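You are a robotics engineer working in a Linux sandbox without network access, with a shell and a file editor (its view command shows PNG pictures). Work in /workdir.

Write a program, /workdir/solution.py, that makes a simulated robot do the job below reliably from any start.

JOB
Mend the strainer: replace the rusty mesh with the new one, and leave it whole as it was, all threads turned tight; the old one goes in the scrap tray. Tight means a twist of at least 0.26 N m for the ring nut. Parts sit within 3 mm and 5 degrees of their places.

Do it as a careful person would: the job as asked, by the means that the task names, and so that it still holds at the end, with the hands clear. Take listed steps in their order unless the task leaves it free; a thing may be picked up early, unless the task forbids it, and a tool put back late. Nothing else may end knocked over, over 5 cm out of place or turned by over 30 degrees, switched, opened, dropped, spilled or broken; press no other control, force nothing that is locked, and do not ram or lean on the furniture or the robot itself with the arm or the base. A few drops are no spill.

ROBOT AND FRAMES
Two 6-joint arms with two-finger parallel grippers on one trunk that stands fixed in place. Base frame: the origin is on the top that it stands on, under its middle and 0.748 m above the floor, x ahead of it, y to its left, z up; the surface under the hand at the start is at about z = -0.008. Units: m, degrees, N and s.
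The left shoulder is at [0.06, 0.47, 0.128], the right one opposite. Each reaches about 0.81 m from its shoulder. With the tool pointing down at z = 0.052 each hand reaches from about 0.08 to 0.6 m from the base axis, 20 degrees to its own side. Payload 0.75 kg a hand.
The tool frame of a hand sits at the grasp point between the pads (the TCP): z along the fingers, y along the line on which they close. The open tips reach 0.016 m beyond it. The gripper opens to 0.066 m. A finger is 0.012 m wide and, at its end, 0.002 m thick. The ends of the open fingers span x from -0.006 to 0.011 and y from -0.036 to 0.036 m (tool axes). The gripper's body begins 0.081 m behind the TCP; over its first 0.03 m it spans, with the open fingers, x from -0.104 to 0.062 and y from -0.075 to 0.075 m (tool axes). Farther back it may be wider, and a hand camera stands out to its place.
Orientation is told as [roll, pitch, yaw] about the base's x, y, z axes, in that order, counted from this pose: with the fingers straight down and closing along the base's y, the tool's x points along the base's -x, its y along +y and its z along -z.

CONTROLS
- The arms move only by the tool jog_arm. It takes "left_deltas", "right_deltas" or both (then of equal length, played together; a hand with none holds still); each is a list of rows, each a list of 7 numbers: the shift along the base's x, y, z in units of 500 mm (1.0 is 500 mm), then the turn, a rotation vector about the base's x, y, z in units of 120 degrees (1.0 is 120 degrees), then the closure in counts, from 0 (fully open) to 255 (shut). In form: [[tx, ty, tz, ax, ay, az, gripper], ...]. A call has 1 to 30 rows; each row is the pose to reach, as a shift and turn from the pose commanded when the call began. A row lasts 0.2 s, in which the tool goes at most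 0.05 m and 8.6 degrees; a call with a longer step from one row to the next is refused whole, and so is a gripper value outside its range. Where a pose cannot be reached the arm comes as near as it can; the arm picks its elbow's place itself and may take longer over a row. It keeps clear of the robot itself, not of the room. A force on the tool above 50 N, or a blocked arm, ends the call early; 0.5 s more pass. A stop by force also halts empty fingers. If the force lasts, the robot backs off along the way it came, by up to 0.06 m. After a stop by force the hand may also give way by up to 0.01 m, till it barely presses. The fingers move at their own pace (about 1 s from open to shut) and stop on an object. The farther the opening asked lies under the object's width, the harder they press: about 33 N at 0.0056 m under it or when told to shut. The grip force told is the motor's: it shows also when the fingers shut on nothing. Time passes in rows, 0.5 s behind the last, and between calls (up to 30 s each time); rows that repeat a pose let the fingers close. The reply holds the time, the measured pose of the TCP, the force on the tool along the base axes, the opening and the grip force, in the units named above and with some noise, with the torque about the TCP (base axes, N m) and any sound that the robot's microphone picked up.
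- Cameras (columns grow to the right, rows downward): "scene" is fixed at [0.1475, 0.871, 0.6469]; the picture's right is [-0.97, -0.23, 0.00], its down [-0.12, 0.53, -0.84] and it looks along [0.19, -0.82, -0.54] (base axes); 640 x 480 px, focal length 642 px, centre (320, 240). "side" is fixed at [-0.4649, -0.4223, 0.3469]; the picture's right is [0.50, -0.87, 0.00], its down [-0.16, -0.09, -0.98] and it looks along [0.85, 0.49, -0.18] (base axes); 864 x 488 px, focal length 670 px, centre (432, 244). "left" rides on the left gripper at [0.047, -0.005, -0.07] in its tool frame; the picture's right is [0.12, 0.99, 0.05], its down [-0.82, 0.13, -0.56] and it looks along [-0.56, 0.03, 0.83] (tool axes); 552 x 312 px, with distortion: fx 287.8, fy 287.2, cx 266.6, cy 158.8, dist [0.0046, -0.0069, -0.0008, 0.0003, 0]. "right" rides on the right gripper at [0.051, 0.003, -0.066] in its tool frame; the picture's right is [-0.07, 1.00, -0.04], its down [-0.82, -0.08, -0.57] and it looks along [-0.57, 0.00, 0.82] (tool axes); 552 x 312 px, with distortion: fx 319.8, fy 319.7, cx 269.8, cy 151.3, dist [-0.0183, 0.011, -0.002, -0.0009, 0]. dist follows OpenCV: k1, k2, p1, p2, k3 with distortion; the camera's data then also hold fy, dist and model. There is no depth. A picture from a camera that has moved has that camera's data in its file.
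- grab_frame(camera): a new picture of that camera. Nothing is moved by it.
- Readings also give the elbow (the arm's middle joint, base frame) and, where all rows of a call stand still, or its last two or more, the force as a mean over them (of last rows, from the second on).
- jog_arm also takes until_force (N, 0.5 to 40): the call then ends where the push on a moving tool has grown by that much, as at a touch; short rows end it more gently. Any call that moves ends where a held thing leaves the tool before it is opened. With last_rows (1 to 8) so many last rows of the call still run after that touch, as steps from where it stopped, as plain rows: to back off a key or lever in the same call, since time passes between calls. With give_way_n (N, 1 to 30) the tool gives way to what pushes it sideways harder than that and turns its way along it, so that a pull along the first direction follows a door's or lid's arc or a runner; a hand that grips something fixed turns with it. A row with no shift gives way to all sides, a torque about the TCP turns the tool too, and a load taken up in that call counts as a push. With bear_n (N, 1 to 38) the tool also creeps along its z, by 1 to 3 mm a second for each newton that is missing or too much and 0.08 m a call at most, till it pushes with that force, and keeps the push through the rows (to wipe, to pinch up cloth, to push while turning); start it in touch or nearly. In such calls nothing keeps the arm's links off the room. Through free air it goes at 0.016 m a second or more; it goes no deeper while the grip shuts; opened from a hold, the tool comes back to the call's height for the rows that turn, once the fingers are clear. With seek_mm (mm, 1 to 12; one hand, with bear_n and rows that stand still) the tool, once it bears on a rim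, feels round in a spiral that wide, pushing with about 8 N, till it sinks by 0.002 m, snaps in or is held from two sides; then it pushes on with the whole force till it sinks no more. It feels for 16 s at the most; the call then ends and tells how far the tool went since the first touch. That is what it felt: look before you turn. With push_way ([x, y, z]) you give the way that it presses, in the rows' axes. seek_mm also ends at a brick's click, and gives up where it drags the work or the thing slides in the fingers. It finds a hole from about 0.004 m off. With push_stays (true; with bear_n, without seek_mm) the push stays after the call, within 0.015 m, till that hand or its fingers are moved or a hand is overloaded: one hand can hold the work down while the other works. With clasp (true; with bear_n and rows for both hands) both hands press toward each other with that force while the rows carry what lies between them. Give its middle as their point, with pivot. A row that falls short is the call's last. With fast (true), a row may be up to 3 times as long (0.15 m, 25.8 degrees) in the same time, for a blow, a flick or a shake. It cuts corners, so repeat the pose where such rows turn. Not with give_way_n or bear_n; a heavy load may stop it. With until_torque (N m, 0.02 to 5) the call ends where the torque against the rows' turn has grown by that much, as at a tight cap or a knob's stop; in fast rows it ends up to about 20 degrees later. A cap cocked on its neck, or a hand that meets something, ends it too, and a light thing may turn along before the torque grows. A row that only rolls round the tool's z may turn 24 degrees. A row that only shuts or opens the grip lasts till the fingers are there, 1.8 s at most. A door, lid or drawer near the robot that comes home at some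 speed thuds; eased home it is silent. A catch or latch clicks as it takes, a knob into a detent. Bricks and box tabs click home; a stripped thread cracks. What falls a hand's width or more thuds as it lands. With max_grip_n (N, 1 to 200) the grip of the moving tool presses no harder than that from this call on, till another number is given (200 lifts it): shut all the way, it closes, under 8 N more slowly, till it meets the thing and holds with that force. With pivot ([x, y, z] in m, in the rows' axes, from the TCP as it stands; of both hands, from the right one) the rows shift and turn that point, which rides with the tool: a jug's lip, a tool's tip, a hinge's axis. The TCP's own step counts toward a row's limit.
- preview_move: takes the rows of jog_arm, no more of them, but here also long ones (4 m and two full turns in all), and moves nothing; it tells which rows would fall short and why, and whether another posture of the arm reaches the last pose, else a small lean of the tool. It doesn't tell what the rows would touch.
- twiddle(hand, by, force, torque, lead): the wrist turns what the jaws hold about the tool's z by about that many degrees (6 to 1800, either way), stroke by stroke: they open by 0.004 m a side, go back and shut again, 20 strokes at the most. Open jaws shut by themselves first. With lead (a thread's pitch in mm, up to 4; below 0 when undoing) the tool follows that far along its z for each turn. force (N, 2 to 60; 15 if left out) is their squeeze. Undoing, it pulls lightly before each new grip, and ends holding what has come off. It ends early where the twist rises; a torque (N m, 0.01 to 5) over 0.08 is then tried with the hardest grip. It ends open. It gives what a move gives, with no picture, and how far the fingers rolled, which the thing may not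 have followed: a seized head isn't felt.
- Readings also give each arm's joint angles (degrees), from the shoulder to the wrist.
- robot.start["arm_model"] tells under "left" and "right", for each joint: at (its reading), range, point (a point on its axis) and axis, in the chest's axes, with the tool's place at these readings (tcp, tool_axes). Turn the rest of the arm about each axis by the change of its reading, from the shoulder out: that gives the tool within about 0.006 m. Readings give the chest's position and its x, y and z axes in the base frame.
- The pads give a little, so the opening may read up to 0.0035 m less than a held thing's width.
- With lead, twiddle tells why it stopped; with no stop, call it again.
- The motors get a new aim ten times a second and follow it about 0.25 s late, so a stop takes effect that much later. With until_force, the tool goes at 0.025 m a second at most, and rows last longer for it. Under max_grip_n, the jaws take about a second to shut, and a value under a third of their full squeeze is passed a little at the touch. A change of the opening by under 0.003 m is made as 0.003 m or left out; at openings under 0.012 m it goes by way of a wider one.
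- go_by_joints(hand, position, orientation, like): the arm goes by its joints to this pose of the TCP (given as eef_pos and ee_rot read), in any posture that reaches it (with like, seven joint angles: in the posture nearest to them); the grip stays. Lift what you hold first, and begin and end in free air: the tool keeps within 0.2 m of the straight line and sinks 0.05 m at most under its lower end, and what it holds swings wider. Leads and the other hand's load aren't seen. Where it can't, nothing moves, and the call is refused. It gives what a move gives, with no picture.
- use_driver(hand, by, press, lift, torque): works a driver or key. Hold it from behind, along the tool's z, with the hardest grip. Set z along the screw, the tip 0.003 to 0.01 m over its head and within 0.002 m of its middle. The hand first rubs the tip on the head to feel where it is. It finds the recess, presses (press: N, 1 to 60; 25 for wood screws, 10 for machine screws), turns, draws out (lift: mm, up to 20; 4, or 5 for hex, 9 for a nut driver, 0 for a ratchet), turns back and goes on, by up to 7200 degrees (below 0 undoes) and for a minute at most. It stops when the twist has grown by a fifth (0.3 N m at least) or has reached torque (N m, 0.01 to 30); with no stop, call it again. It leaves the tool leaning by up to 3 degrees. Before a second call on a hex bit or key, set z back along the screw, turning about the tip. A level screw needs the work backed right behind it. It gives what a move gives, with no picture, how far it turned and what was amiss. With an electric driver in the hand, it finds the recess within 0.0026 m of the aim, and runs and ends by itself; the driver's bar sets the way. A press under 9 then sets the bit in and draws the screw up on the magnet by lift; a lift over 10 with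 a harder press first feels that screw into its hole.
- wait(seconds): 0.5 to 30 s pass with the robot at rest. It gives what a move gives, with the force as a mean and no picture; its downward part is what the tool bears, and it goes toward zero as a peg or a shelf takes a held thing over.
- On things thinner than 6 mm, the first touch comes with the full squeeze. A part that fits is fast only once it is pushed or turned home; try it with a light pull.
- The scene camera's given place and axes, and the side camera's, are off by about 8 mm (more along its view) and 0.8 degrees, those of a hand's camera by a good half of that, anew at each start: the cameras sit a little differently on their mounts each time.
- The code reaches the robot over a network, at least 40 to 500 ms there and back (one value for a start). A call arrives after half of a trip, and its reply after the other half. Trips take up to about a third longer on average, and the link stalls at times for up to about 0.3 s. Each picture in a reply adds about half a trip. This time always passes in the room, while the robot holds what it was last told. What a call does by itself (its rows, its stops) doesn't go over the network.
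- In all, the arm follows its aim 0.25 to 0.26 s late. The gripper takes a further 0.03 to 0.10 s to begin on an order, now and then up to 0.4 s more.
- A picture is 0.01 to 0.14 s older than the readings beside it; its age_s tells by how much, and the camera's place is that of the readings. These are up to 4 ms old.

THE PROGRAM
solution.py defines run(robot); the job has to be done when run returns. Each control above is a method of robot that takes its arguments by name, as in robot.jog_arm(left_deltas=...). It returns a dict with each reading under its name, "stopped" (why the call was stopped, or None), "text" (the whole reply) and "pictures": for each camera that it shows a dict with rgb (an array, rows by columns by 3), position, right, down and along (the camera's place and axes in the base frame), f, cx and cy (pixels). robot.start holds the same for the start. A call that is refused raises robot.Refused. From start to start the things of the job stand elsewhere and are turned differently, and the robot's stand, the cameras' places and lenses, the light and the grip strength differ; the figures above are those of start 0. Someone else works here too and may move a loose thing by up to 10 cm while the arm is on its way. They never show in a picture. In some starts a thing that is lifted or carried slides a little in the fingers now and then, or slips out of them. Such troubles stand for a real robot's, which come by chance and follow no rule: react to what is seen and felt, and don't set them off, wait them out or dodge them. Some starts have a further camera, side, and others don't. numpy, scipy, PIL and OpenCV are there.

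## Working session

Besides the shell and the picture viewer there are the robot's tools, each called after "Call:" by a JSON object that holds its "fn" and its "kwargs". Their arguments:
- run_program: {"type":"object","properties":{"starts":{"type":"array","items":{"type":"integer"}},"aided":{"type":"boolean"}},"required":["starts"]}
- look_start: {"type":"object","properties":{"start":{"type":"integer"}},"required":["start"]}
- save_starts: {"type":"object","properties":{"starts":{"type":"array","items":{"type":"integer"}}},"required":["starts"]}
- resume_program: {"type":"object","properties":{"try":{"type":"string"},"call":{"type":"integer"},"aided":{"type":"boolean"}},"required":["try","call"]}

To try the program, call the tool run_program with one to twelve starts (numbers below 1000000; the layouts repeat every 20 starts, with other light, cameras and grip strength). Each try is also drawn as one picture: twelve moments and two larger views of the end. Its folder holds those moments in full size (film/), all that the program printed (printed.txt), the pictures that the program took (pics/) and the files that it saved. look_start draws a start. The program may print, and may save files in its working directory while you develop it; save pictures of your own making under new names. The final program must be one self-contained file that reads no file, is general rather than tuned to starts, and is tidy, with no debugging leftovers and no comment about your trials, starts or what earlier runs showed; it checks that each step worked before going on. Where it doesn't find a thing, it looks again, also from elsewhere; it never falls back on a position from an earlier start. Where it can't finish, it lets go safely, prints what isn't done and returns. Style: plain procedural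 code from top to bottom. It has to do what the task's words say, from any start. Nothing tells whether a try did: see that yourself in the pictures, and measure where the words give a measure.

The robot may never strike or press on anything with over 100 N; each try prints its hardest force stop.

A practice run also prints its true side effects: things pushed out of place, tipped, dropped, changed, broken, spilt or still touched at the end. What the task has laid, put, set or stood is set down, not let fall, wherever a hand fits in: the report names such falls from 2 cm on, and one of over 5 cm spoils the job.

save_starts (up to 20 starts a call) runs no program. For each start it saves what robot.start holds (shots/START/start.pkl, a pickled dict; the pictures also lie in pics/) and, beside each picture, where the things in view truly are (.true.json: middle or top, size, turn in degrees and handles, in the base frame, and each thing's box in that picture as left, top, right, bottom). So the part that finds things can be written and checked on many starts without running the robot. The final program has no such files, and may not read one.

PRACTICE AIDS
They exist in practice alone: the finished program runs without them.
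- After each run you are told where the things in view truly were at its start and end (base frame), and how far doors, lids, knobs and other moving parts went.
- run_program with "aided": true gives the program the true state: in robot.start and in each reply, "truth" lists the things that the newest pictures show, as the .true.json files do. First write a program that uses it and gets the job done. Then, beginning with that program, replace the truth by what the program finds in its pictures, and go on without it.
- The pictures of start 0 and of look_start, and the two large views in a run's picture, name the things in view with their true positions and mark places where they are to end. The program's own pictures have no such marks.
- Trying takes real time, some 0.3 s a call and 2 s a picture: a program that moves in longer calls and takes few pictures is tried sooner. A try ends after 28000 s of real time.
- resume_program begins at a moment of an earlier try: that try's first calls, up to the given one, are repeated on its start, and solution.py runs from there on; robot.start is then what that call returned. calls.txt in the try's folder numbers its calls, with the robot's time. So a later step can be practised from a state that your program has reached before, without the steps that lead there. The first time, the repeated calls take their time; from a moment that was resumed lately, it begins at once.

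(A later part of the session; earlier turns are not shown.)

```bash
cd /workdir && cat v3/a_motion.py v3/g_job.py
```

```text
import types

import cv2
import numpy as np
from scipy.optimize import least_squares
from scipy.spatial.transform import Rotation

# Lengths are in millimetres and angles in degrees throughout.
HANDS = ("left", "right")
OTHER, SIDE = {"left": "right", "right": "left"}, {"left": 1, "right": -1}
JOINTS = [0, 1, 3, 4, 5, 6]
DOWN = np.diag([-1.0, 1.0, -1.0])
UP = np.array([0.0, 0.0, 1.0])
WRIST_REACH = 597.0
WIDE = 66.0

# A joint's aim leads its reading by its sag, and by its friction in the way that it runs.
SAG = np.array([0, -1.2, -0.46, 0, 0, 0])
FRICTION = np.array([0.12, 1.05, 0.32, 0.05, 0.13, 0.12])
STIFFNESS = np.array([750, 4600, 4000, 180, 650, 180])  # N mm for each degree of lead

S = types.SimpleNamespace()


class Trouble(Exception):
    """A step went wrong."""


# ---------------------------------------------------------------- geometry

def turn(vector):
    return Rotation.from_rotvec(vector, degrees=True).as_matrix()


def turn_of(matrix):
    return Rotation.from_matrix(matrix).as_rotvec(degrees=True)


def about_z(angle):
    return turn([0, 0, angle])


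def norm(vector):
    return float(np.linalg.norm(vector))


def wrap(angle, period=360):
    return (angle + period / 2) % period - period / 2


def bearing(vector):
    return float(np.degrees(np.arctan2(vector[1], vector[0])))


def spots_round(middle, circles, first=0.0):
    """Places on level circles (radius, count), each from this bearing on."""
    return [middle + radius * about_z(first + 360 * index / count)[:, 0] for radius, count in circles for index in range(count)]


def turn_onto(a, b):
    """The shortest turn that takes one direction to another."""
    axis = np.cross(a, b)
    return turn(axis * np.degrees(np.arctan2(norm(axis), a @ b)) / max(norm(axis), 1e-9))


def posture(yaw, tilt=0.0):
    """Tool axes: fingers down, tilted forward toward the yaw, with the camera behind them."""
    return about_z(yaw) @ turn([0, -tilt, 0]) @ DOWN


def yaw_of(R):
    return bearing(R[:, 1]) - 90


# ---------------------------------------------------------------- arm model

def arm_model(start, hand):
    data = start["arm_model"][hand]
    chest = np.array(start["chest position"])
    axes = np.array(data["axis"])[JOINTS]
    return types.SimpleNamespace(
        at=np.array(data["at"])[JOINTS],
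        points=(np.array(data["point"])[JOINTS] + chest) * 1000,
        axes=axes / np.linalg.norm(axes, axis=1)[:, None],
        tcp=(np.array(data["tcp"]) + chest) * 1000,
        tool=Rotation.from_matrix(np.array(data["tool_axes"]).T).as_matrix())


def forward(hand, angles):
    """Tool place, tool axes and Jacobian (per radian) at these joint angles."""
    arm = S.arm[hand]
    R, t, axes, points = np.eye(3), np.zeros(3), [], []
    for axis, point, step in zip(arm.axes, arm.points, turn(arm.axes * (angles - arm.at)[:, None])):
        axes.append(R @ axis)
        points.append(R @ point + t)
        t, R = t + R @ (point - step @ point), R @ step
    p = R @ arm.tcp + t
    return p, R @ arm.tool, np.hstack([np.cross(axes, p - np.array(points)), axes]).T


def inverse(hand, p, R, angles):
    angles = np.array(angles, float)
    weight = np.array([1, 1, 1, 1000, 1000, 1000.0])
    for _ in range(40):
        p0, R0, J = forward(hand, angles)
        error = np.r_[p - p0, np.radians(turn_of(R @ R0.T))] * weight
        if np.abs(error).max() < 0.005:
            break
        J = J * weight[:, None]
        step = np.degrees(np.linalg.solve(J.T @ J + np.eye(6), J.T @ error))
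        angles += step * min(1, 15 / max(np.abs(step).max(), 1e-9))
    return angles


def shoulder(hand):
    return S.arm[hand].points[1]


def outward(hand, p):
    return bearing(p - shoulder(hand))


def stretch(hand, p, R=DOWN):
    """Distance from the shoulder to the wrist with the tool at this pose."""
    arm = S.arm[hand]
    length = (arm.tcp - arm.points[4]) @ arm.tool[:, 2]
    return norm(p - length * R[:, 2] - shoulder(hand))


# ---------------------------------------------------------------- readings

def read_pose(hand):
    angles = S.reply[hand + "_ee_rot"]
    return np.array(S.reply[hand + "_eef_pos"]) * 1000, Rotation.from_euler("xyz", angles, degrees=True).as_matrix() @ DOWN


def read_joints(hand):
    return inverse(hand, *read_pose(hand), np.array(S.reply[hand + "_joint angles"])[JOINTS])


def place(hand):
    return read_pose(hand)[0]


def opening(hand):
    return S.reply[hand + "_width"] * 1000


def support(hand):
    """Upward force on the tool."""
    return S.reply[hand + "_contact_force"][2]


def twist(hand):
    """Torque about the tool's axis, anticlockwise seen from above."""
    return -read_pose(hand)[1][:, 2] @ S.reply[hand + "_ft_torque"]


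def wrist(hand):
    """How far the wrist is rolled from its middle, anticlockwise seen from above."""
    angles = read_joints(hand)
    return angles[5] * np.sign(forward(hand, angles)[2][5, 5])


def lean(hand, p):
    """How the hand truly leans from its reading; that swings with the arm."""
    swing = about_z(outward(hand, p))
    return swing @ S.lean[hand] @ swing.T


def as_true(hand, p, R):
    return lean(hand, p) @ R @ about_z(S.skew[hand])


def as_read(hand, p, R):
    return lean(hand, p).T @ R @ about_z(-S.skew[hand])


def tool_axes(hand):
    return as_true(hand, *read_pose(hand))


# ---------------------------------------------------------------- moving

def fell_short():
    return "out of reach" in S.reply["text"]


def lead(hand):
    angles = read_joints(hand)
    return inverse(hand, *S.aim[hand], angles) - angles


def play(hand, poses):
    """Aim the hand at these poses, one row each, and note how much of each joint's friction is taken up."""
    angles, extra = read_joints(hand), lead(hand)
    for first in range(0, len(poses), 30):
        p0, R0 = S.aim[hand]
        part = poses[first:first + 30]
        rows = [[*((p - p0) / 500).tolist(), *(turn_of(R @ R0.T) / 120).tolist(), S.closure[hand]] for p, R in part]
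        S.reply = S.robot.jog_arm(**{hand + "_deltas": rows})
        S.aim[hand] = part[-1]
        if S.reply["stopped"]:
            S.aim[hand] = forward(hand, read_joints(hand) + 0.3 * SAG)[:2]
            raise Trouble("the %s arm was stopped: %s" % (hand, S.reply["stopped"]))
        if fell_short():
            S.aim[hand] = forward(hand, read_joints(hand) + SAG + S.strain[hand])[:2]
            return
    run = read_joints(hand) - angles
    strained = np.clip(S.strain[hand] + lead(hand) - extra, -FRICTION, FRICTION)
    S.strain[hand] = np.where(np.abs(run) > np.maximum(0.07, FRICTION / 4), np.sign(run) * FRICTION, strained)


def glide(hand, p, R, step=30.0):
    """Go straight to a pose (R: true axes), giving each joint the lead that it needs."""
    p = np.array(p, float)
    R = as_read(hand, p, R)
    if stretch(hand, p, R) > WRIST_REACH:
        raise Trouble("a pose is out of reach")
    p0, R0 = read_pose(hand)
    swing = turn_of(R @ R0.T)
    count = int(max(1, np.ceil(norm(p - p0) / step), np.ceil(norm(swing) / 6)))
    mark = angles = read_joints(hand)
    strain, aims = S.strain[hand], []
    for part in np.arange(1, count + 1) / count:
        before, angles = angles, inverse(hand, p0 + part * (p - p0), turn(part * swing) @ R0, angles)
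        runs = np.abs(angles - mark) > 0.12
        strain, mark = np.where(runs, np.sign(angles - mark) * FRICTION, strain), np.where(runs, angles, mark)
        aims += [angles + SAG + strain] if aims else [before + SAG + strain, angles + SAG + strain]
    poses = [S.aim[hand]]
    for aim in aims:
        (pa, Ra), (pb, Rb, _) = poses[-1], forward(hand, aim)
        swing = turn_of(Rb @ Ra.T)
        count = int(max(1, np.ceil(norm(pb - pa) / 48), np.ceil(norm(swing) / 8.3)))
        poses += [(pa + part * (pb - pa), turn(part * swing) @ Ra) for part in np.arange(1, count + 1) / count]
    play(hand, poses[1:] + poses[-1:])
    S.strain[hand] = strain
    S.aim[hand] = forward(hand, read_joints(hand) + 0.88 * lead(hand) + 0.12 * (SAG + strain))[:2]


def tip(hand):
    """The point that has to be placed, in the tool's axes."""
    return S.held[hand].origin if S.held[hand] else np.zeros(3)


def miss(hand, p, R):
    return place(hand) - p + (tool_axes(hand) - R) @ tip(hand)


def creep(hand, p, R):
    """One short step toward a pose; rather than reverse the sticky shoulder, the tool pitches a little."""
    angles = read_joints(hand)
    run = inverse(hand, p, as_read(hand, p, R), angles) - angles
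    _, axes, J = forward(hand, angles)
    pitch = np.linalg.pinv(J) @ np.r_[np.cross(axes @ tip(hand), J[3:, 1]), J[3:, 1]]
    if abs(run[1]) < 0.6 * abs(pitch[1]) and np.sign(run[1]) * S.strain[hand][1] < FRICTION[1] / 2:
        run -= pitch * run[1] / pitch[1]
    uptake = np.where(np.abs(run) > 0.05, np.sign(run) * FRICTION - S.strain[hand], 0)
    play(hand, [forward(hand, angles + lead(hand) + run + uptake)[:2]] * 2)


def settle(hand, p, R, across=0.7, height=1.5):
    """Move until the reading is at the pose."""
    for _ in range(7):
        off, askew = miss(hand, p, R), norm(turn_of(tool_axes(hand) @ R.T))
        if norm(off[:2]) < across and abs(off[2]) < height and askew < 1:
            return
        if norm(off) > 8 or askew > 2.5 or abs(support(hand)) > 6:
            glide(hand, p, R, 10)
        else:
            creep(hand, p, R)


def nudge(hand, rise=0.0, rows=2):
    """Raise or lower the aim, whatever the tool meets."""
    p, R = S.aim[hand]
    play(hand, [(p + rise * UP, R)] * rows)


def feel(hand, p, R, force, step=2.0):
    """Creep straight down to a place; tells whether this force held the tool up before it."""
    for _ in range(int((place(hand)[2] - p[2]) / step + force + 8)):
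        height = place(hand)[2]
        if support(hand) > 5:
            nudge(hand, -max(1.5, (force - support(hand)) / 4))
        else:
            creep(hand, np.r_[p[:2], height - step], R)
        if place(hand)[2] < p[2]:
            return False
        if support(hand) > force + 8 * max(0, height - place(hand)[2] - 0.6):
            break
    return True


def ease(hand):
    """Stop pushing or pulling."""
    for _ in range(5):
        if abs(support(hand) - 1) > 3.5:
            nudge(hand, (support(hand) - 1) / 2.5)


def grip(hand, width):
    S.closure[hand] = int(round(255 * (1 - width / WIDE)))
    nudge(hand)
    return opening(hand)


def rest(hand):
    """Aim the joints at where they are, so that the tool neither pushes nor creeps on."""
    play(hand, [forward(hand, read_joints(hand) + SAG)[:2]])
    S.strain[hand] = np.zeros(6)


def roll(hand, angle, step=20.0, rise=0.0, press=0.0):
    """Turn the wrist alone, anticlockwise seen from above; first press straight down so many newtons harder."""
    angles = read_joints(hand)
    J = forward(hand, angles)[2]
    start = angles + lead(hand) - press * J[2] / STIFFNESS
    change = np.degrees(np.linalg.pinv(J)[:, 2] * rise)
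    change[5] += angle * np.sign(J[5, 5])
    parts = np.linspace(0, 1, 1 + int(max(1, np.ceil(abs(angle) / step))))
    play(hand, [forward(hand, start + part * change)[:2] for part in parts])


# ---------------------------------------------------------------- the ring nut

PITCH, RING_WIDTH, BOWL_WIDTH, STROKE = 2.0, 55, 38.5, 150
RING_LOOSE, RING_NEAR, RING_DEEP = 53.0, 47.2, 46.5
MOUTH_RADIUS, MOUTH_HEIGHT = 15.9, 60
TIGHT, FIRM = 0.26, 0.42


def straddle(hand):
    """Lower the open hand over the knob; gives the height that it reads when its palm touches."""
    take_turn(hand)
    grip(hand, WIDE)
    find_head(hand)
    R = head_stance(hand, 180)
    come_over(hand, 180, R)
    hover(hand, 125, R, 1.5)
    hover(hand, 85, R, 0.9)
    if not feel(hand, S.head[hand] + 70 * UP, R, 5, 1.5):
        raise Trouble("the hand did not meet the knob")
    print("palm", place(hand) - S.head[hand])  # DBG
    return place(hand)[2]


def swivel(hand, angle, height):
    """Roll the wrist of the open hand to this angle, at this height round the bowl; gives the tool's upright axes."""
    glide(hand, np.r_[place(hand)[:2], height], posture(yaw_of(tool_axes(hand))))
    roll(hand, angle - wrist(hand))
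    sight_head(watch(hand), (3, 3, 1.5, 0.5, 0.5, 6))
    return posture(yaw_of(tool_axes(hand)))


def ring_and_bowl(hand):
    """In the tool's axes: where the ring nut lies, and how far off its middle the bowl's mouth shows through the clear wall."""
    view, stack = watch(hand), {"ring": S.stack["ring"] - MOUTH_HEIGHT}
    ring = track(view, stack, S.head[hand] + MOUTH_HEIGHT * UP, np.eye(3), (1.5, 1.5, 1, 0.1, 0.1, 0.01)).origin
    angles, steps = np.radians(np.arange(-66, 67, 2)), np.linspace(-2, 2, 81)
    ways = np.c_[np.cos(angles), np.sin(angles)]
    points = ring + (MOUTH_RADIUS + steps)[:, None] * (ways @ view.tool[:, :2].T * [1, 1, 0])[:, None]
    blue = view.picture["rgb"] @ np.float32([-0.35, 0, 1])
    fan = cv2.remap(blue, pixels_of(view, points).astype(np.float32), None, cv2.INTER_CUBIC, borderMode=cv2.BORDER_REPLICATE)
    edge, shift = steps[np.gradient(cv2.GaussianBlur(fan, (0, 0), sigmaX=6, sigmaY=1.5), axis=1).argmax(1)], np.zeros(2)
    for loss in ("soft_l1", "cauchy"):
        shift = least_squares(lambda x: ways @ x - edge, shift, loss=loss, f_scale=0.15).x
    return (view.tool.T @ (ring - view.tcp))[:2], shift


def grip_ring(hand, start, height):
    """Take hold of the ring nut at this height, with the wrist rolled to this angle."""
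    for _ in range(3):
        R = swivel(hand, start, height + 7)
        hover(hand, height + 2 - floor(hand), R, 0.9)
        for _ in range(4):
            settle(hand, np.r_[S.head[hand][:2], height], R, 1.1, 0.6)
            rest(hand)
            if abs(place(hand)[2] - height) < 0.8 and norm((place(hand) - S.head[hand])[:2]) < 1.5:
                break
        print("grip", place(hand) - np.r_[S.head[hand][:2], height], S.heading[hand] - S.first_heading)  # DBG
        if abs(grip(hand, RING_WIDTH - 7) - RING_WIDTH) < 3:
            return
        grip(hand, WIDE)
        height -= 0.7
    raise Trouble("the fingers miss the ring nut")


def pinch_bowl(hand):
    """Just touch the bowl with both fingers; so light a hold may be reported as lost, which does no harm."""
    try:
        grip(hand, BOWL_WIDTH)
    except Trouble:
        rest(hand)
    grip(hand, BOWL_WIDTH + 8)


def centre_bowl(hand, palm):
    """Pinch the loose bowl from two sides by turns until it shows in the nut's middle from both.
    The hand stands a little off the axis, so that rolling the wrist shifts the fingers finely."""
    for side in range(8):
        R = swivel(hand, 90 * (side % 2), palm + 14)
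        settle(hand, np.r_[(S.head[hand] - 3 * R[:, 0])[:2], palm + 11], R, 0.6, 1)
        rest(hand)
        rec = []  # DBG
        for pinches in range(12):
            ring, bowl = ring_and_bowl(hand)
            rec.append('%.2f,%.2f(%.1f)' % (*bowl, ring[1]))  # DBG
            if abs(bowl[1]) < (0.1 if pinches else 0.13):
                break
            roll(hand, bearing([8, bowl[1] if pinches else -ring[1]]))
            pinch_bowl(hand)
        grip(hand, WIDE)
        print("  pinch", *rec)  # DBG
        if side and not pinches:
            return


def bear(hand, force):
    """Press on the strainer with this force, which keeps it from turning on the board."""
    for _ in range(8):
        if abs(force - support(hand)) > 3:
            roll(hand, 0, press=np.clip(force - support(hand), -12, 12))


def turn_ring(hand, angle, step, force):
    """One part of a stroke, in which the hand follows the thread and keeps its push; gives how far it turned."""
    rise, before = min(angle / 360 * PITCH, RING_LOOSE - S.stack["ring"]), wrist(hand)
    roll(hand, angle, step, rise, 0.6 * (force - support(hand)))
    if opening(hand) < RING_WIDTH - 4:
        raise Trouble("the fingers slipped off the ring nut")
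    turned = wrist(hand) - before
    S.stack["ring"] = np.clip(S.stack["ring"] + turned / 360 * PITCH, RING_DEEP, RING_LOOSE)
    return turned


def leave_ring(hand):
    rest(hand)
    grip(hand, WIDE)


def crack_loose(hand):
    """Start the held ring nut turning back, slowly and pressing hard."""
    bear(hand, 25)
    for _ in range(4):
        turn_ring(hand, 6, 2, 25)
    if twist(hand) < -0.3:
        raise Trouble("the ring nut sticks")


def unscrew():
    hand = S.worker
    palm, undone = straddle(hand), 0
    for _ in range(12):
        grip_ring(hand, -STROKE, palm + 3)
        if not undone:
            crack_loose(hand)
        bear(hand, 8)
        while wrist(hand) < STROKE - 5 and not fell_short():
            undone += turn_ring(hand, min(60, STROKE - wrist(hand)), 15, 8)
        leave_ring(hand)
        if undone > 1380:
            return
    raise Trouble("the ring nut does not come undone")


def slack():
    """How far the ring nut may still be turned quickly."""
    return (S.stack["ring"] - RING_NEAR) / PITCH * 360


def run_down(hand, palm):
    """Turn the ring nut down in long strokes to just short of its seat."""
    for _ in range(10):
        if slack() < 10:
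            return
        grip_ring(hand, STROKE, palm + 3.5 + slack() / 300)
        bear(hand, 8)
        while slack() > 5 and wrist(hand) > 5 - STROKE and place(hand)[2] > palm + 1 and twist(hand) < TIGHT and not fell_short():
            turn_ring(hand, -min(45, wrist(hand) + STROKE, slack()), 15, 8)
        if twist(hand) > TIGHT:
            S.stack["ring"] = RING_NEAR
        leave_ring(hand)


def head_turn(hand):
    """How far the head has been turned clockwise on the board."""
    return wrap(S.first_heading - S.heading[hand], 180)


def tighten(hand, palm):
    """Turn on in small steps until the twist is well above the one asked for; that margin shrinks while pads or head slip.
    The palm is kept off the knob, so that all the twist goes into the ring nut. Gives the nut's height where it last ran free."""
    idle, wanted, free = [0.05], FIRM, S.stack["ring"]
    for _ in range(8):
        grip_ring(hand, 30, palm + 3.6)
        if head_turn(hand) > 20:
            raise Trouble("the head turns along with the ring nut")
        bear(hand, 9)
        efforts = 0
        while wrist(hand) > -STROKE and place(hand)[2] > palm + 1 and efforts < 9 and not fell_short():
            turn_ring(hand, -1.8, 2, 10 + 1.5 * efforts)
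            if twist(hand) < np.median(idle) + 0.1:
                idle.append(twist(hand))
                free = S.stack["ring"]
            elif twist(hand) > np.median(idle) + 0.18:
                efforts += 1
                nudge(hand, rows=3)
                print("tight", twist(hand), np.median(idle), wanted, place(hand)[2] - palm, support(hand), (RING_LOOSE - free) * 180)  # DBG
                if twist(hand) > np.median(idle) + wanted and place(hand)[2] > palm + 1:
                    return free
                wanted = max(wanted - 0.012, TIGHT + 0.05)
        leave_ring(hand)
    raise Trouble("the ring nut does not get tight")


def screw():
    """The ring nut seats at its proper height only on a centred bowl; where it runs deeper, it is backed off for another go."""
    hand = S.worker
    palm = straddle(hand)
    run_down(hand, palm)
    for goes_left in reversed(range(5)):
        centre_bowl(hand, palm)
        if tighten(hand, palm) > RING_DEEP + 0.15 or not goes_left or head_turn(hand) > 10:
            break
        S.stack["ring"] = RING_DEEP
        crack_loose(hand)
        turn_ring(hand, -slack(), 15, 8)
        leave_ring(hand)
    leave_ring(hand)


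# ---------------------------------------------------------------- the job

def begin(robot):
    S.robot, S.reply = robot, robot.start
    S.arm = {hand: arm_model(robot.start, hand) for hand in HANDS}
    S.lean = {hand: np.eye(3) for hand in HANDS}
    S.skew, S.closure, S.held = dict.fromkeys(HANDS, 0.0), dict.fromkeys(HANDS, 0), dict.fromkeys(HANDS)
    S.aim = {hand: forward(hand, read_joints(hand) + 0.67 * SAG)[:2] for hand in HANDS}
    S.strain = {hand: np.zeros(6) for hand in HANDS}
    S.white = {hand: white_of(robot.start["pictures"][hand]) for hand in HANDS}
    S.mount, S.told_mount, S.head, S.heading, S.loose, S.last_seen = {}, {}, {}, {}, {}, {}
    S.tray, S.mirages, S.at_work, S.troubled = None, [], set(HANDS), False
    set_stage(WHOLE)
    for hand in HANDS:
        calibrate(hand, robot.start["pictures"][hand])


def survey():
    for hand in HANDS:
        take_turn(hand)
        find_head(hand)
        square_up(hand)
    S.worker = min(HANDS, key=lambda hand: stretch(hand, S.head[hand]))
    S.first_heading = S.heading[S.worker]
    find_tray("right")
    find_standing("right", "new mesh")


def open_up():
    """Undo the ring nut and set the bowl aside, with the nut and the knob on it."""
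    hand = S.worker
    if S.stage == WHOLE:
        unscrew()
        spot = free_spot(hand, "bowl", hand)
        lift_off(hand, "bowl")
        put_down(hand, spot)
    set_aside(hand, hand)


def draw_plug():
    """Draw the plug off and see whether the old mesh has come along with it."""
    take_turn("left")
    if S.stage == PLUGGED:
        lift_off("left", "plug")
    if S.held["left"]:
        stack = S.held["left"].stack
        stack["mesh"] = SEATS["mesh"] - SEATS["plug"]
        travel("left", ready_place("left"), DOWN)
        mesh = {"mesh": stack.pop("mesh")}
        view = watch("left")
        fit = track(view, mesh, *held_pose("left"), (1, 1, 2, 3, 3, 0.01))
        print("hangs", fit.score, fit.seen)  # DBG
        if fit.score > SEEN:
            stack.update(mesh)
            set_stage(BARE)


def free_old_mesh():
    if S.stage == MESHED:
        take_turn("right")
        lift_off("right", "old mesh")
    elif S.held["left"] and "mesh" in S.held["left"].stack:
        hand_over("left", "old mesh")


def scrap():
    take_turn("right")
    for _ in range(3):
        find_tray("right")
        if S.held["right"]:
            put_down("right", S.tray)
        elif norm((middle_of("old mesh", find_part("right", "old mesh")) - S.tray)[:2]) < 45:
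            return
        else:
            take("right", "old mesh")
    raise Trouble("the old mesh has not been seen in the tray")


def fit_part(hand, name):
    """Put a part on the head and see that it sits there; if it sits badly, it is taken off again."""
    kind = PARTS[name]
    take_turn(hand)
    if S.stage < kind.stage:
        if not S.held[hand] or S.held[hand].name != name:
            set_aside(hand, hand)
            take(hand, name, tilt_for(hand, S.head[hand] + (SEATS[kind.shape] + kind.hold + kind.draw) * UP))
        seat(hand, name)
    if name == "bowl":
        S.stack["ring"] = RING_LOOSE
    view = watch(hand)
    sight_head(view)
    sitting = gauge(view, name) or gauge(find_head(hand), name)
    if not sitting:
        set_stage(kind.stage - 1)
        S.last_seen[name] = S.head[hand]
        raise Trouble("the %s is not on the head" % name)
    if sitting[0] > (3.5 if name == "bowl" else 8) or sitting[1] > 9:
        lift_off(hand, name)
        raise Trouble("the %s sat badly" % name)


def press_plug():
    """Press on the plug's disc with both finger tips until plug and mesh are home."""
    hand = "left"
    R = head_stance(hand, 150)
    for force in (26, 33, 40):
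        come_over(hand, 140, R)
        hover(hand, SEATS["plug"] + PARTS["plug"].hold, R, 0.9)
        close_in(hand, "plug", S.head[hand] + SEATS["plug"] * UP, R)
        feel(hand, place(hand) - 15 * UP, tool_axes(hand), force)
        ease(hand)
        grip(hand, PARTS["plug"].gape)
        rise, slant = gauge(hover(hand, 145, R, 2), "plug") or (np.inf, np.inf)
        if rise < 1.5 and slant < 3.2:
            return
    if rise > 3 or slant > 5:
        raise Trouble("the plug does not go home")


def fit_bowl():
    fit_part(S.worker, "bowl")


def clear_hands():
    for hand in HANDS:
        set_aside(hand, hand)
    take_turn(None)


def recover():
    """After trouble: see what is still held, open the empty hands and rise clear of everything."""
    S.reply = S.robot.wait(seconds=1.5)
    for hand in HANDS:
        if S.held[hand] and opening(hand) < 5:
            lose(hand)
        if hand in S.at_work:
            ease(hand)
            if not S.held[hand]:
                grip(hand, WIDE)
            p, R = place(hand), tool_axes(hand)
            glide(hand, drawn_in(hand, np.r_[p[:2], max(p[2], safe_height(hand, p, p))], R), R, 10)


def attempt(step, *arguments):
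    """Do a step, several times over if need be; tells whether it worked."""
    for _ in range(5):
        try:
            if S.troubled:
                recover()
            S.troubled = False
            step(*arguments)
            return True
        except (Trouble, S.robot.Refused) as trouble:
            print("Trouble: %s." % trouble)
            S.troubled = True
    return False


def run(robot):
    begin(robot)
    steps = [
        ("find the parts", survey),
        ("open the strainer", open_up),
        ("draw the plug", draw_plug),
        ("take the old mesh out", free_old_mesh),
        ("put the old mesh in the tray", scrap),
        ("fit the new mesh", fit_part, "right", "new mesh"),
        ("fit the plug", fit_part, "left", "plug"),
        ("press the plug home", press_plug),
        ("fit the bowl", fit_bowl),
        ("tighten the ring nut", screw),
    ]
    stuck = False
    for text, step, *arguments in steps:
        if stuck or not attempt(step, *arguments):
            print("Not done: %s." % text)
            stuck = stuck or step is not scrap
    if not attempt(clear_hands):
        print("Not done: take the hands clear.")
```

```bash
cd /workdir && cat v3/c_shapes.py v3/d_room.py v3/e_find.py
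```

```text
# Each part as rims (radius, height, points), flanks (radius, from, to, points) and opaque cylinders, from its foot up.
SHAPES = {
    "head": dict(rims=[], flanks=[], solids=[(22.5, 40, 56)]),
    "neck": dict(rims=[(20.1, 56.2, 48), (22.9, 56.4, 48), (26.8, 41.2, 40)], flanks=[], solids=[]),
    "post": dict(rims=[(6.7, 60.4, 24)], flanks=[], solids=[(8.2, 46, 58.5)]),
    "mesh": dict(rims=[(12.5, 54.5, 36), (8.6, 54, 28), (12.5, 0.4, 36), (8.6, 1, 28)], flanks=[(12.5, 0, 55, 12)], solids=[(12.4, 1, 54)]),
    "plug": dict(rims=[(14.3, 10.8, 48), (6.5, 22.8, 16)], flanks=[], solids=[(14.3, 8, 10.8), (6.5, 10.8, 22.8)]),
    "bowl": dict(rims=[(9.1, 83.7, 36), (5.1, 94.2, 20), (3.7, 95.7, 20)], flanks=[(5.2, 85, 94, 5)],
                 solids=[(9.1, 79.6, 83.7), (5, 83.7, 94.2), (17, 10, 76)]),
    "ring": dict(rims=[(28.4, 19.2, 72), (20.6, 19.2, 48), (28.4, 0.3, 48)], flanks=[], solids=[(28.4, 0.3, 19.2)]),
    "knob": dict(rims=[(24.1, 12.1, 48), (21.6, 16.2, 48), (24.1, -0.5, 48)], flanks=[(24.1, 0, 12, 4)],
                 solids=[(24.1, -0.5, 12.1), (21.6, 12.1, 16.2)]),
}
SEATS = {"head": 0, "neck": 0, "post": 0, "mesh": 46, "plug": 93, "bowl": 50, "ring": 46.8, "knob": 134}

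# What shows on the head as it is built up.
BARE, MESHED, PLUGGED, WHOLE = range(4)
STAGES = [("neck", "post"), ("neck", "mesh"), ("neck", "mesh", "plug"), ("ring", "bowl", "knob")]


def set_stage(stage):
    S.stage, S.stack = stage, {name: SEATS[name] for name in ("head", *STAGES[stage])}


def part(shape, stage, colour, patch, radius, height, hold, width, gape, draw, gates, push, stack=None, carried=None):
    """stage: what it makes of the head; patch: circles (radius, height) on which its colour shows; hold: height of the grip;
    width, gape: openings that hold it and pass it; draw: lift that frees it from the head;
    gates: tight places on its way down (height over its seat before and behind, sideways play);
    push: force that takes it home; stack, carried: what belongs to it when it stands and when it hangs."""
    stack, carried = stack or {shape: 0}, carried or {shape: 0}
    return types.SimpleNamespace(**locals())


PARTS = {
    "bowl": part("bowl", WHOLE, "red", [(17, 100)], 29, 100, 43, 38, WIDE, 83, [(60, 48, 2.5), (18, 4, 1.5)], 14,
                 {"bowl": 0, "ring": 0, "knob": 84}, {"bowl": 0, "ring": -3, "knob": 84}),
    "plug": part("plug", PLUGGED, "blue", [(9, 7), (9, 13)], 15, 23, 33, 13.6, 40, 30, [(14, 7.5, 1)], 24),
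    "old mesh": part("mesh", MESHED, "rust", [(8, 16), (8, 33)], 13, 55, 40, 23.4, 48, 30, [(19, 6, 1)], 8),
    "new mesh": part("mesh", MESHED, "white", [(8, 25), (10.6, 54)], 13, 55, 40, 23.4, 48, 30, [(19, 6, 1)], 8),
}


# ---------------------------------------------------------------- getting about

# The hand as boxes in the tool's axes: x from and to, half width beyond the half opening or in all, height over the TCP.
FINGER_BOXES = [(-12, 14, 12, -16), (-22, 20, 28, 5), (-30, 24, 38, 35)]
BODY_BOXES = [(25, 66, 25, 58), (-35, 35, 75, 81), (-104, 62, 40, 81), (-50, 50, 50, 150)]

# The robot's mast, which leans back, and its foot as upright cylinders (place, radius, top).
MAST = [(np.array([x, 0.0, 0.0]), 25, 1000) for x in (0, -30, -60)]
MAST_FOOT = (np.zeros(3), 52, 100)


def floor(hand):
    return S.head[hand][2] if hand in S.head else 0.0


def obstacles(hand, but=()):
    """What is known to stand about, as upright cylinders (place, radius, top)."""
    found = [MAST_FOOT]
    found += [(p, PARTS[name].radius, p[2] + PARTS[name].height) for name, p in S.loose.items() if name not in but]
    if S.tray is not None and "tray" not in but:
        found.append((S.tray, 70, S.tray[2] + 18))
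    if S.head and "head" not in but:
        seer = hand if hand in S.head else next(iter(S.head))
        head, pipe = S.head[seer], about_z(S.heading[seer])[:, 0]
        top = max(foot + z for name, foot in S.stack.items() for _, _, z in SHAPES[name]["solids"])
        found += [(head, 29, head[2] + top), *[(head + side * 48 * pipe, 20, head[2] + 42) for side in (-1, 1)]]
    return found


def clearance(p, R, gape, others):
    """The least gap between the hand and these obstacles."""
    boxes = [(x0, x1, half + gape / 2, z) for x0, x1, half, z in FINGER_BOXES] + BODY_BOXES
    points = np.vstack([np.mgrid[x0:x1:9j, -half:half:9j, -z:-z:1j].reshape(3, -1).T for x0, x1, half, z in boxes]) @ R.T + p
    return min(np.maximum(np.linalg.norm((points - spot)[:, :2], axis=1) - radius, points[:, 2] - top).min()
               for spot, radius, top in others + MAST)


def stance(hand, p, gape, tilt=0.0, but=()):
    """The tool axes that leave the hand most room at this place."""
    others = obstacles(hand, but)

    def merit(offset):
        yaw = outward(hand, p) + offset
        short = max(0, stretch(hand, p + 35 * UP, posture(yaw, tilt)) - WRIST_REACH + 10)
        return min(clearance(p, posture(yaw, tilt), gape, others), 25) - 5 * short - abs(offset) / 30

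    return posture(outward(hand, p) + max(range(-105, 106, 15), key=merit), tilt)


def tilt_for(hand, p):
    """The least tilt at which the hand reaches this place."""
    for tilt in range(0, 46, 2):
        if stretch(hand, p, as_read(hand, p, posture(outward(hand, p), tilt))) < WRIST_REACH - 12:
            return tilt
    raise Trouble("the %s hand does not reach that far" % hand)


def drawn_in(hand, p, R):
    """This place, or the nearest one toward the shoulder that the hand reaches."""
    way = about_z(outward(hand, p))[:, 0]
    while stretch(hand, p, as_read(hand, p, R)) > WRIST_REACH - 5:
        p = p - 3 * way
    return p


def held_pose(hand):
    p, R = place(hand), tool_axes(hand)
    return p + R @ S.held[hand].origin, R @ S.held[hand].axes


def hull(stack, origin, axes):
    """Points round the ends of a placed stack's solids."""
    rims = [rim(radius, foot + z, 16)[0] for name, foot in stack.items() for radius, *ends in SHAPES[name]["solids"] for z in ends]
    return np.vstack(rims) @ axes.T + origin


def safe_height(hand, a, b):
    """The height at which the hand and its load pass over all that stands between two places."""
    hang, held = 16.0, S.held[hand]
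    if held:
        hang = max(hang, place(hand)[2] - hull(held.stack, *held_pose(hand))[:, 2].min())
    height, way = floor(hand) + PARTS["new mesh"].height + hang, (b - a)[:2]
    for spot, radius, top in obstacles(hand):
        gap = norm((spot - a)[:2] - way * np.clip((spot - a)[:2] @ way / max(way @ way, 1e-6), 0, 1)) - radius
        if gap < 135:
            height = max(height, top + hang if gap < 70 else top - 55)
    return height + 16


def travel(hand, p, R):
    """Go to a pose over the top of everything."""
    p0, R0 = place(hand), tool_axes(hand)
    swing = wrap(yaw_of(R) - outward(hand, p)) - wrap(yaw_of(R0) - outward(hand, p0)) + outward(hand, p) - outward(hand, p0)
    if norm((p - p0)[:2]) > 15 or abs(swing) > 20:
        height = safe_height(hand, p0, p)
        a, b = [drawn_in(hand, np.r_[q[:2], max(height, q[2])], Q) for q, Q in ((p0, R0), (p, R))]
        if a[2] > p0[2] + 4:
            glide(hand, a, R0, 15)
        if abs(swing) > 150:
            between = posture(yaw_of(R0) + swing / 2)
            glide(hand, drawn_in(hand, (a + b) / 2, between), between)
        glide(hand, b, R)
        if norm(b - p) < 1:
            return
    glide(hand, p, R, 15)


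def withdraw(hand):
    """Move the hand out of the other's way."""
    p = shoulder(hand) * [1, 0.7, 0] + [150, 0, 240]
    travel(hand, p, posture(outward(hand, p)))


def take_turn(hand):
    """Give this hand the work place to itself."""
    for other in S.at_work - {hand}:
        withdraw(other)
    S.at_work = {hand}


# ---------------------------------------------------------------- finding things

SEEN, SURE = 0.2, 0.27


def lose(hand):
    """Note that the held part has left the fingers; over the head, it has sunk onto that."""
    held, S.held[hand] = S.held[hand], None
    S.last_seen[held.name] = np.r_[place(hand)[:2], floor(hand)]
    if norm((place(hand) - S.head[hand])[:2]) < 10:
        set_stage(PARTS[held.name].stage)


def watch(hand):
    """Take a picture; if the hand holds a part, note how that now sits and leave it out of the view."""
    view, held = look(hand), S.held[hand]
    if held:
        if opening(hand) < 5:
            raise Trouble("the %s has left the fingers" % held.name)
        guess = view.tcp + view.tool @ held.origin, view.tool @ held.axes
        pivot = -held.origin @ held.axes[:, 2]
        near, far = [track(view, held.stack, *guess, spread, pivot) for spread in ((1, 0.7, 1, 0.7, 1.5, 0.01), (4, 1, 5, 2, 9, 0.01))]
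        fit = far if far.score > near.score + 0.04 else near
        held.origin, held.axes = view.tool.T @ (fit.origin - view.tcp), view.tool.T @ fit.axes
        shadow = np.zeros(view.hidden.shape, np.uint8)
        cv2.fillConvexPoly(shadow, cv2.convexHull(pixels_of(view, hull(held.stack, fit.origin, fit.axes)).astype(np.int32)), 1)
        view.hidden |= cv2.dilate(shadow, np.ones((9, 9))) > 0
    return view


def gaze(hand, spot, height, yaw=None):
    """Look at a spot from at least this far above it, past the fingers and what they hold."""
    yaw = outward(hand, spot) if yaw is None else yaw
    for _ in range(3):
        back, side = 0.4 * height - 20, 0.56 * (height + 68) if S.held[hand] else 0
        p = max((spot + about_z(yaw) @ [-back, way * side, height] for way in (-1, 1)),
                key=lambda q: min(norm(q[:2]), 200) - stretch(hand, q) / 4)
        p[:2] *= max(1, 155 / norm(p[:2]))
        p = drawn_in(hand, p, posture(yaw))
        p[2] = max(p[2], safe_height(hand, p, p))
        height = p[2] - spot[2]
    travel(hand, drawn_in(hand, p, posture(yaw)), posture(yaw))
    return watch(hand)


def in_work_area(hand, spot):
    return -40 < spot[0] < (S.head[hand][0] + 190 if hand in S.head else 400) and abs(spot[1]) < 380


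def search(hand, near, height, detect, what):
    """Look at a place, then from higher up all round it, until a picture shows the thing."""
    spots = spots_round(near, ((0, 1), (100, 5), (190, 8)), outward(hand, near) + 180)
    for spot, above in [(near, height)] + [(spot, 235 - near[2]) for spot in spots if in_work_area(hand, spot)]:
        found = detect(gaze(hand, spot, above))
        if found is not None:
            return found
    raise Trouble("the %s is nowhere to be seen" % what)


def close_fits(view, stack, places, spread, pivot):
    """Close fits at the best of the scanned places, where the picture bears them out."""
    places = sorted(places, key=lambda entry: -entry[0])[:10]
    fits = [track(view, stack, origin, axes, spread, pivot) for _, origin, axes in places]
    return [fit for fit in fits if fit.score > SEEN]


def colour_share(view, name, fit):
    """How much of a placed part has the part's colour."""
    kind = PARTS[name]
    points = np.vstack([rim(radius, z, 12)[0] for radius, z in kind.patch])
    pixels = pixels_of(view, points @ fit.axes.T + fit.origin)
    return lookup(coloured(view, kind.colour), pixels).sum() / max(lookup(~view.hidden, pixels).sum(), 6)


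def detect_part(view, name, near, reach):
    """A loose part near a place, standing or, if it is a mesh, lying."""
    kind, ground = PARTS[name], np.r_[near[:2], floor(view.hand)]
    places = scan(view, kind.stack, ground, np.eye(3), reach)
    fits = close_fits(view, kind.stack, places, (2, 2, 3, 1, 1, 0.01), kind.height / 2)
    if kind.shape == "mesh":
        poses = [about_z(yaw) @ turn([0, 90, 0]) for yaw in range(0, 180, 10)]
        places = [entry for axes in poses for entry in scan(view, kind.stack, ground + 8 * UP - 27 * axes[:, 2], axes, reach)]
        fits += [fit for fit in close_fits(view, kind.stack, places, (4, 2, 2, 4, 1, 0.01), kind.height / 2) if fit.weakest > 0.09]
    return clearest(fit for fit in fits if fit.seen > 0.7 and colour_share(view, name, fit) > 0.35
                    and in_work_area(view.hand, fit.origin) and all(norm((middle_of(name, fit) - p)[:2]) > 20 for p in S.mirages))


def middle_of(name, fit):
    return fit.origin + fit.axes[:, 2] * PARTS[name].height / 2


def find_part(hand, name):
    """Search for a loose part and make sure of it from close by."""
    S.loose.pop(name, None)
    S.mirages = []

    def detect(view):
        near = S.last_seen.get(name, view.tcp)
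        fit = detect_part(view, name, near, 45) or detect_part(view, name, spots_at(view, [270, 110], floor(hand))[0], view.eye[2])
        if fit and view.tcp[2] - floor(hand) > PARTS[name].height + 100:
            middle = middle_of(name, fit)
            fit = detect_part(gaze(hand, middle, 100), name, middle, 45)
            S.mirages += [] if fit else [middle]
        return fit

    known = name in S.last_seen
    near = S.last_seen[name] if known else S.head[hand] + [-55, -70, 0]
    fit = search(hand, near, PARTS[name].height + 70 if known else 235, detect, name)
    S.loose[name] = S.last_seen[name] = np.r_[middle_of(name, fit)[:2], floor(hand)]
    return fit


def follow(view, name, fit):
    """Refresh the pose of a loose part from a picture in which it should be about where it was."""
    kind = PARTS[name]
    spread = (2, 2, 0.5 if name == "plug" else 2.5, 0.5, 0.5, 0.01) if fit.axes[2, 2] > 0.5 else (2.5, 2, 2, 3, 0.5, 0.01)
    fits = close_fits(view, kind.stack, scan(view, kind.stack, fit.origin, fit.axes, 20), spread, kind.height / 2)
    if not fits:
        raise Trouble("the %s is not where it was" % name)
    return clearest(fits)


def note_head(view, fit):
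    """Take over the head's place and, as the head stands upright, the lean of the hand."""
    hand, level = view.hand, turn_onto(fit.axes[:, 2], UP)
    swing = about_z(outward(hand, view.tcp))
    S.lean[hand] = swing.T @ level @ swing @ S.lean[hand]
    S.head[hand] = view.tcp + level @ (fit.origin - view.tcp)
    S.heading[hand] = bearing(fit.axes[:, 0])
    view.tool, view.axes, view.eye = level @ view.tool, level @ view.axes, view.tcp + level @ (view.eye - view.tcp)


def fit_head(view, spread):
    """The head about where it was; it may have slid and turned a little."""
    head, heading = S.head[view.hand], S.heading[view.hand]
    fit = track(view, S.stack, head, about_z(heading), spread, 60)
    if fit.score < SURE:
        rough = best(track(view, S.stack, head, about_z(heading + angle), (8, 8, *spread[2:5], 5), 60) for angle in range(-36, 37, 12))
        fit = best([fit, track(view, S.stack, rough.origin, rough.axes, spread, 60)])
    return fit


def sight_head(view, spread=(2.5, 2.5, 1.5, 0.3, 0.3, 2.5)):
    """Refresh the head's place, unless the hand's load hides it."""
    seen = judge(view, S.stack, S.head[view.hand], about_z(S.heading[view.hand])).seen
    if seen > 0.11:
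        fit = fit_head(view, spread)
        if fit.score > min(SEEN, seen):
            note_head(view, fit)
        elif seen > 0.25:
            raise Trouble("the strainer is not where it was")


def detect_head(view):
    """The strainer anywhere in a picture: by its knob, or else by its round parts."""
    hand = view.hand
    if S.stage == WHOLE:
        _, _, sizes, middles = cv2.connectedComponentsWithStats(coloured(view, "red").astype(np.uint8))
        spots = spots_at(view, middles, floor(hand) + 146)
        areas = sizes[:, 4] * (((spots - view.eye) @ view.axes[:, 2]) / view.picture["f"]) ** 2
        feet, pivot, spread = spots[(areas > 800) & (areas < 4000) & (sizes[:, 4] > 400)] - 146 * UP, 146, (8, 8, 8, 3, 3, 5)
    else:
        round_parts = {name: foot for name, foot in S.stack.items() if name != "head"}
        places = sorted(scan(view, round_parts, S.head[hand], np.eye(3), 160), key=lambda entry: -entry[0])
        feet, pivot, spread = [origin for _, origin, _ in places[:3]], 60, (3, 3, 4, 1.5, 1.5, 5)
    fits = [track(view, S.stack, foot, about_z(heading), spread, pivot) for foot in feet[:4] for heading in range(-180, 0, 15)]
    fits = close_fits(view, S.stack, [(fit.score, fit.origin, fit.axes) for fit in fits], (3, 3, 3, 1, 1, 2), pivot)
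    return best(fit for fit in fits if fit.seen > (0.3 if S.held[hand] else 0.6))


def find_head(hand, yaw=None):
    """Get a good look at the strainer, searching for it if need be."""
    def detect(view):
        fit = detect_head(view)
        if fit:
            note_head(view, fit)
        return fit

    for _ in range(3):
        if hand in S.head:
            view = gaze(hand, S.head[hand] + 60 * UP, 150 if S.stage == WHOLE else 115, yaw)
            fit = fit_head(view, (6, 6, 5, 1.3, 1.3, 5))
            if fit.score > SEEN + 0.03 and fit.seen > 0.25:
                note_head(view, fit)
                sight_head(view)
                return view
        near = S.head.get(hand, next(iter(S.head.values()), np.array([210.0, 30, 0])))
        search(hand, near + 60 * UP, 180, detect, "strainer")
    raise Trouble("the strainer cannot be made out")


def square_up(hand):
    """Find how far the hand is truly rolled from its reading, by how the head shifts as the hand moves aside."""
    p, R, head = place(hand), tool_axes(hand), S.head[hand]
    aside = max((p + 75 * way * R[:, 1] for way in (-1, 1)), key=lambda q: norm(q[:2]))
    glide(hand, drawn_in(hand, aside, R), R)
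    sight_head(watch(hand), (5, 5, 2, 0.1, 0.1, 2))
    step = place(hand) - p
    error = wrap(bearing(step) - bearing(step + head - S.head[hand]))
    print("skew", hand, error, step, S.head[hand] - head)  # DBG
    if abs(error) < 9:
        S.skew[hand] -= error
        S.heading[hand] += error
        S.head[hand] = p + about_z(error) @ (head - p)


def gauge(view, name):
    """How far above its seat and how aslant a part sits on the head; None if it is not there."""
    head, kind = S.head[view.hand], PARTS[name]
    shape = max(kind.stack, key=kind.stack.get)
    fit = track(view, {shape: 0}, head + SEATS[shape] * UP, np.eye(3), (0.3, 0.3, 3, 2.5, 2.5, 0.01), 8)
    fit.origin = fit.origin - kind.stack[shape] * fit.axes[:, 2]
    print("gauge", name, fit.score, colour_share(view, name, fit), fit.origin[2] - head[2] - SEATS[kind.shape], norm(turn_of(turn_onto(fit.axes[:, 2], UP))))  # DBG
    if fit.score < SEEN or colour_share(view, name, fit) < 0.35:
        return None
    return fit.origin[2] - head[2] - SEATS[kind.shape], norm(turn_of(turn_onto(fit.axes[:, 2], UP)))


CELL, CELLS = 5.0, 141


def cells_round(middle):
    """The cells of a level map round a place."""
    steps = (np.arange(CELLS) - CELLS // 2) * CELL
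    return middle + np.stack([*np.meshgrid(steps, steps, indexing="ij"), np.zeros((CELLS, CELLS))], -1)


def detect_tray(view):
    """The middle of the tray's floor: a yellow patch of its size with the board round it."""
    cells = cells_round(np.r_[view.tcp[:2], floor(view.hand) + 12])
    pixels = pixels_of(view, cells)
    yellow, board, seen = [lookup(mask, pixels).astype(np.float32) for mask in (coloured(view, "yellow"), coloured(view, "board"), ~view.hidden)]
    radius = np.hypot(*np.mgrid[-19:20, -19:20]) * CELL
    disc, border = radius < 58, (radius > 76) & (radius < 95)
    score = cv2.filter2D(2 * yellow - seen, -1, disc / disc.sum())
    score *= cv2.filter2D(board - 0.3 * seen - yellow, -1, border / border.sum()) > 0
    index = np.unravel_index(score.argmax(), score.shape)
    return cells[index] - 8 * UP if score[index] > 0.55 else None


def find_tray(hand):
    near = S.head[hand] + [80, -170, 0] if S.tray is None else S.tray
    S.tray = search(hand, near, 220, detect_tray, "scrap tray")


def free_spot(hand, name, fetcher):
    """A bare place on the board, well away from the head, where this hand can put a part for that one to fetch."""
    head = S.head[hand]
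    cells, free = cells_round(head), np.zeros((CELLS, CELLS), bool)
    p = np.r_[head[:2], max(head[2] + 210, safe_height(hand, head, head))]
    travel(hand, drawn_in(hand, p, DOWN), posture(outward(hand, head)))
    for angle in (0, 50, 100, 150):
        roll(hand, -np.sign(outward(hand, head)) * angle - wrist(hand))
        view = watch(hand)
        free |= lookup(cv2.medianBlur(coloured(view, "board").astype(np.uint8), 5), pixels_of(view, cells)) > 0
    roll(hand, -outward(hand, head) - wrist(hand))
    room = cv2.distanceTransform(free.astype(np.uint8), cv2.DIST_L2, 5) * CELL
    for spot, radius, _ in obstacles(hand):
        room = np.minimum(room, np.linalg.norm((cells - spot)[..., :2], axis=2) - radius)
    away, *reaches = [np.linalg.norm((cells - spot)[..., :2], axis=2) for spot in (head, shoulder(hand), shoulder(fetcher))]
    usable = (away > 95 + PARTS[name].radius) & (np.minimum(*reaches) > 260) & (np.maximum(*reaches) < 540)
    merit = np.where(usable, np.minimum(room, 70) - away / 15 - np.abs(cells - head)[..., 0] / 20, -np.inf)
    index = np.unravel_index(merit.argmax(), merit.shape)
    if room[index] < PARTS[name].radius + 12:
        raise Trouble("there is no room to put the %s down" % name)
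    return cells[index]
```

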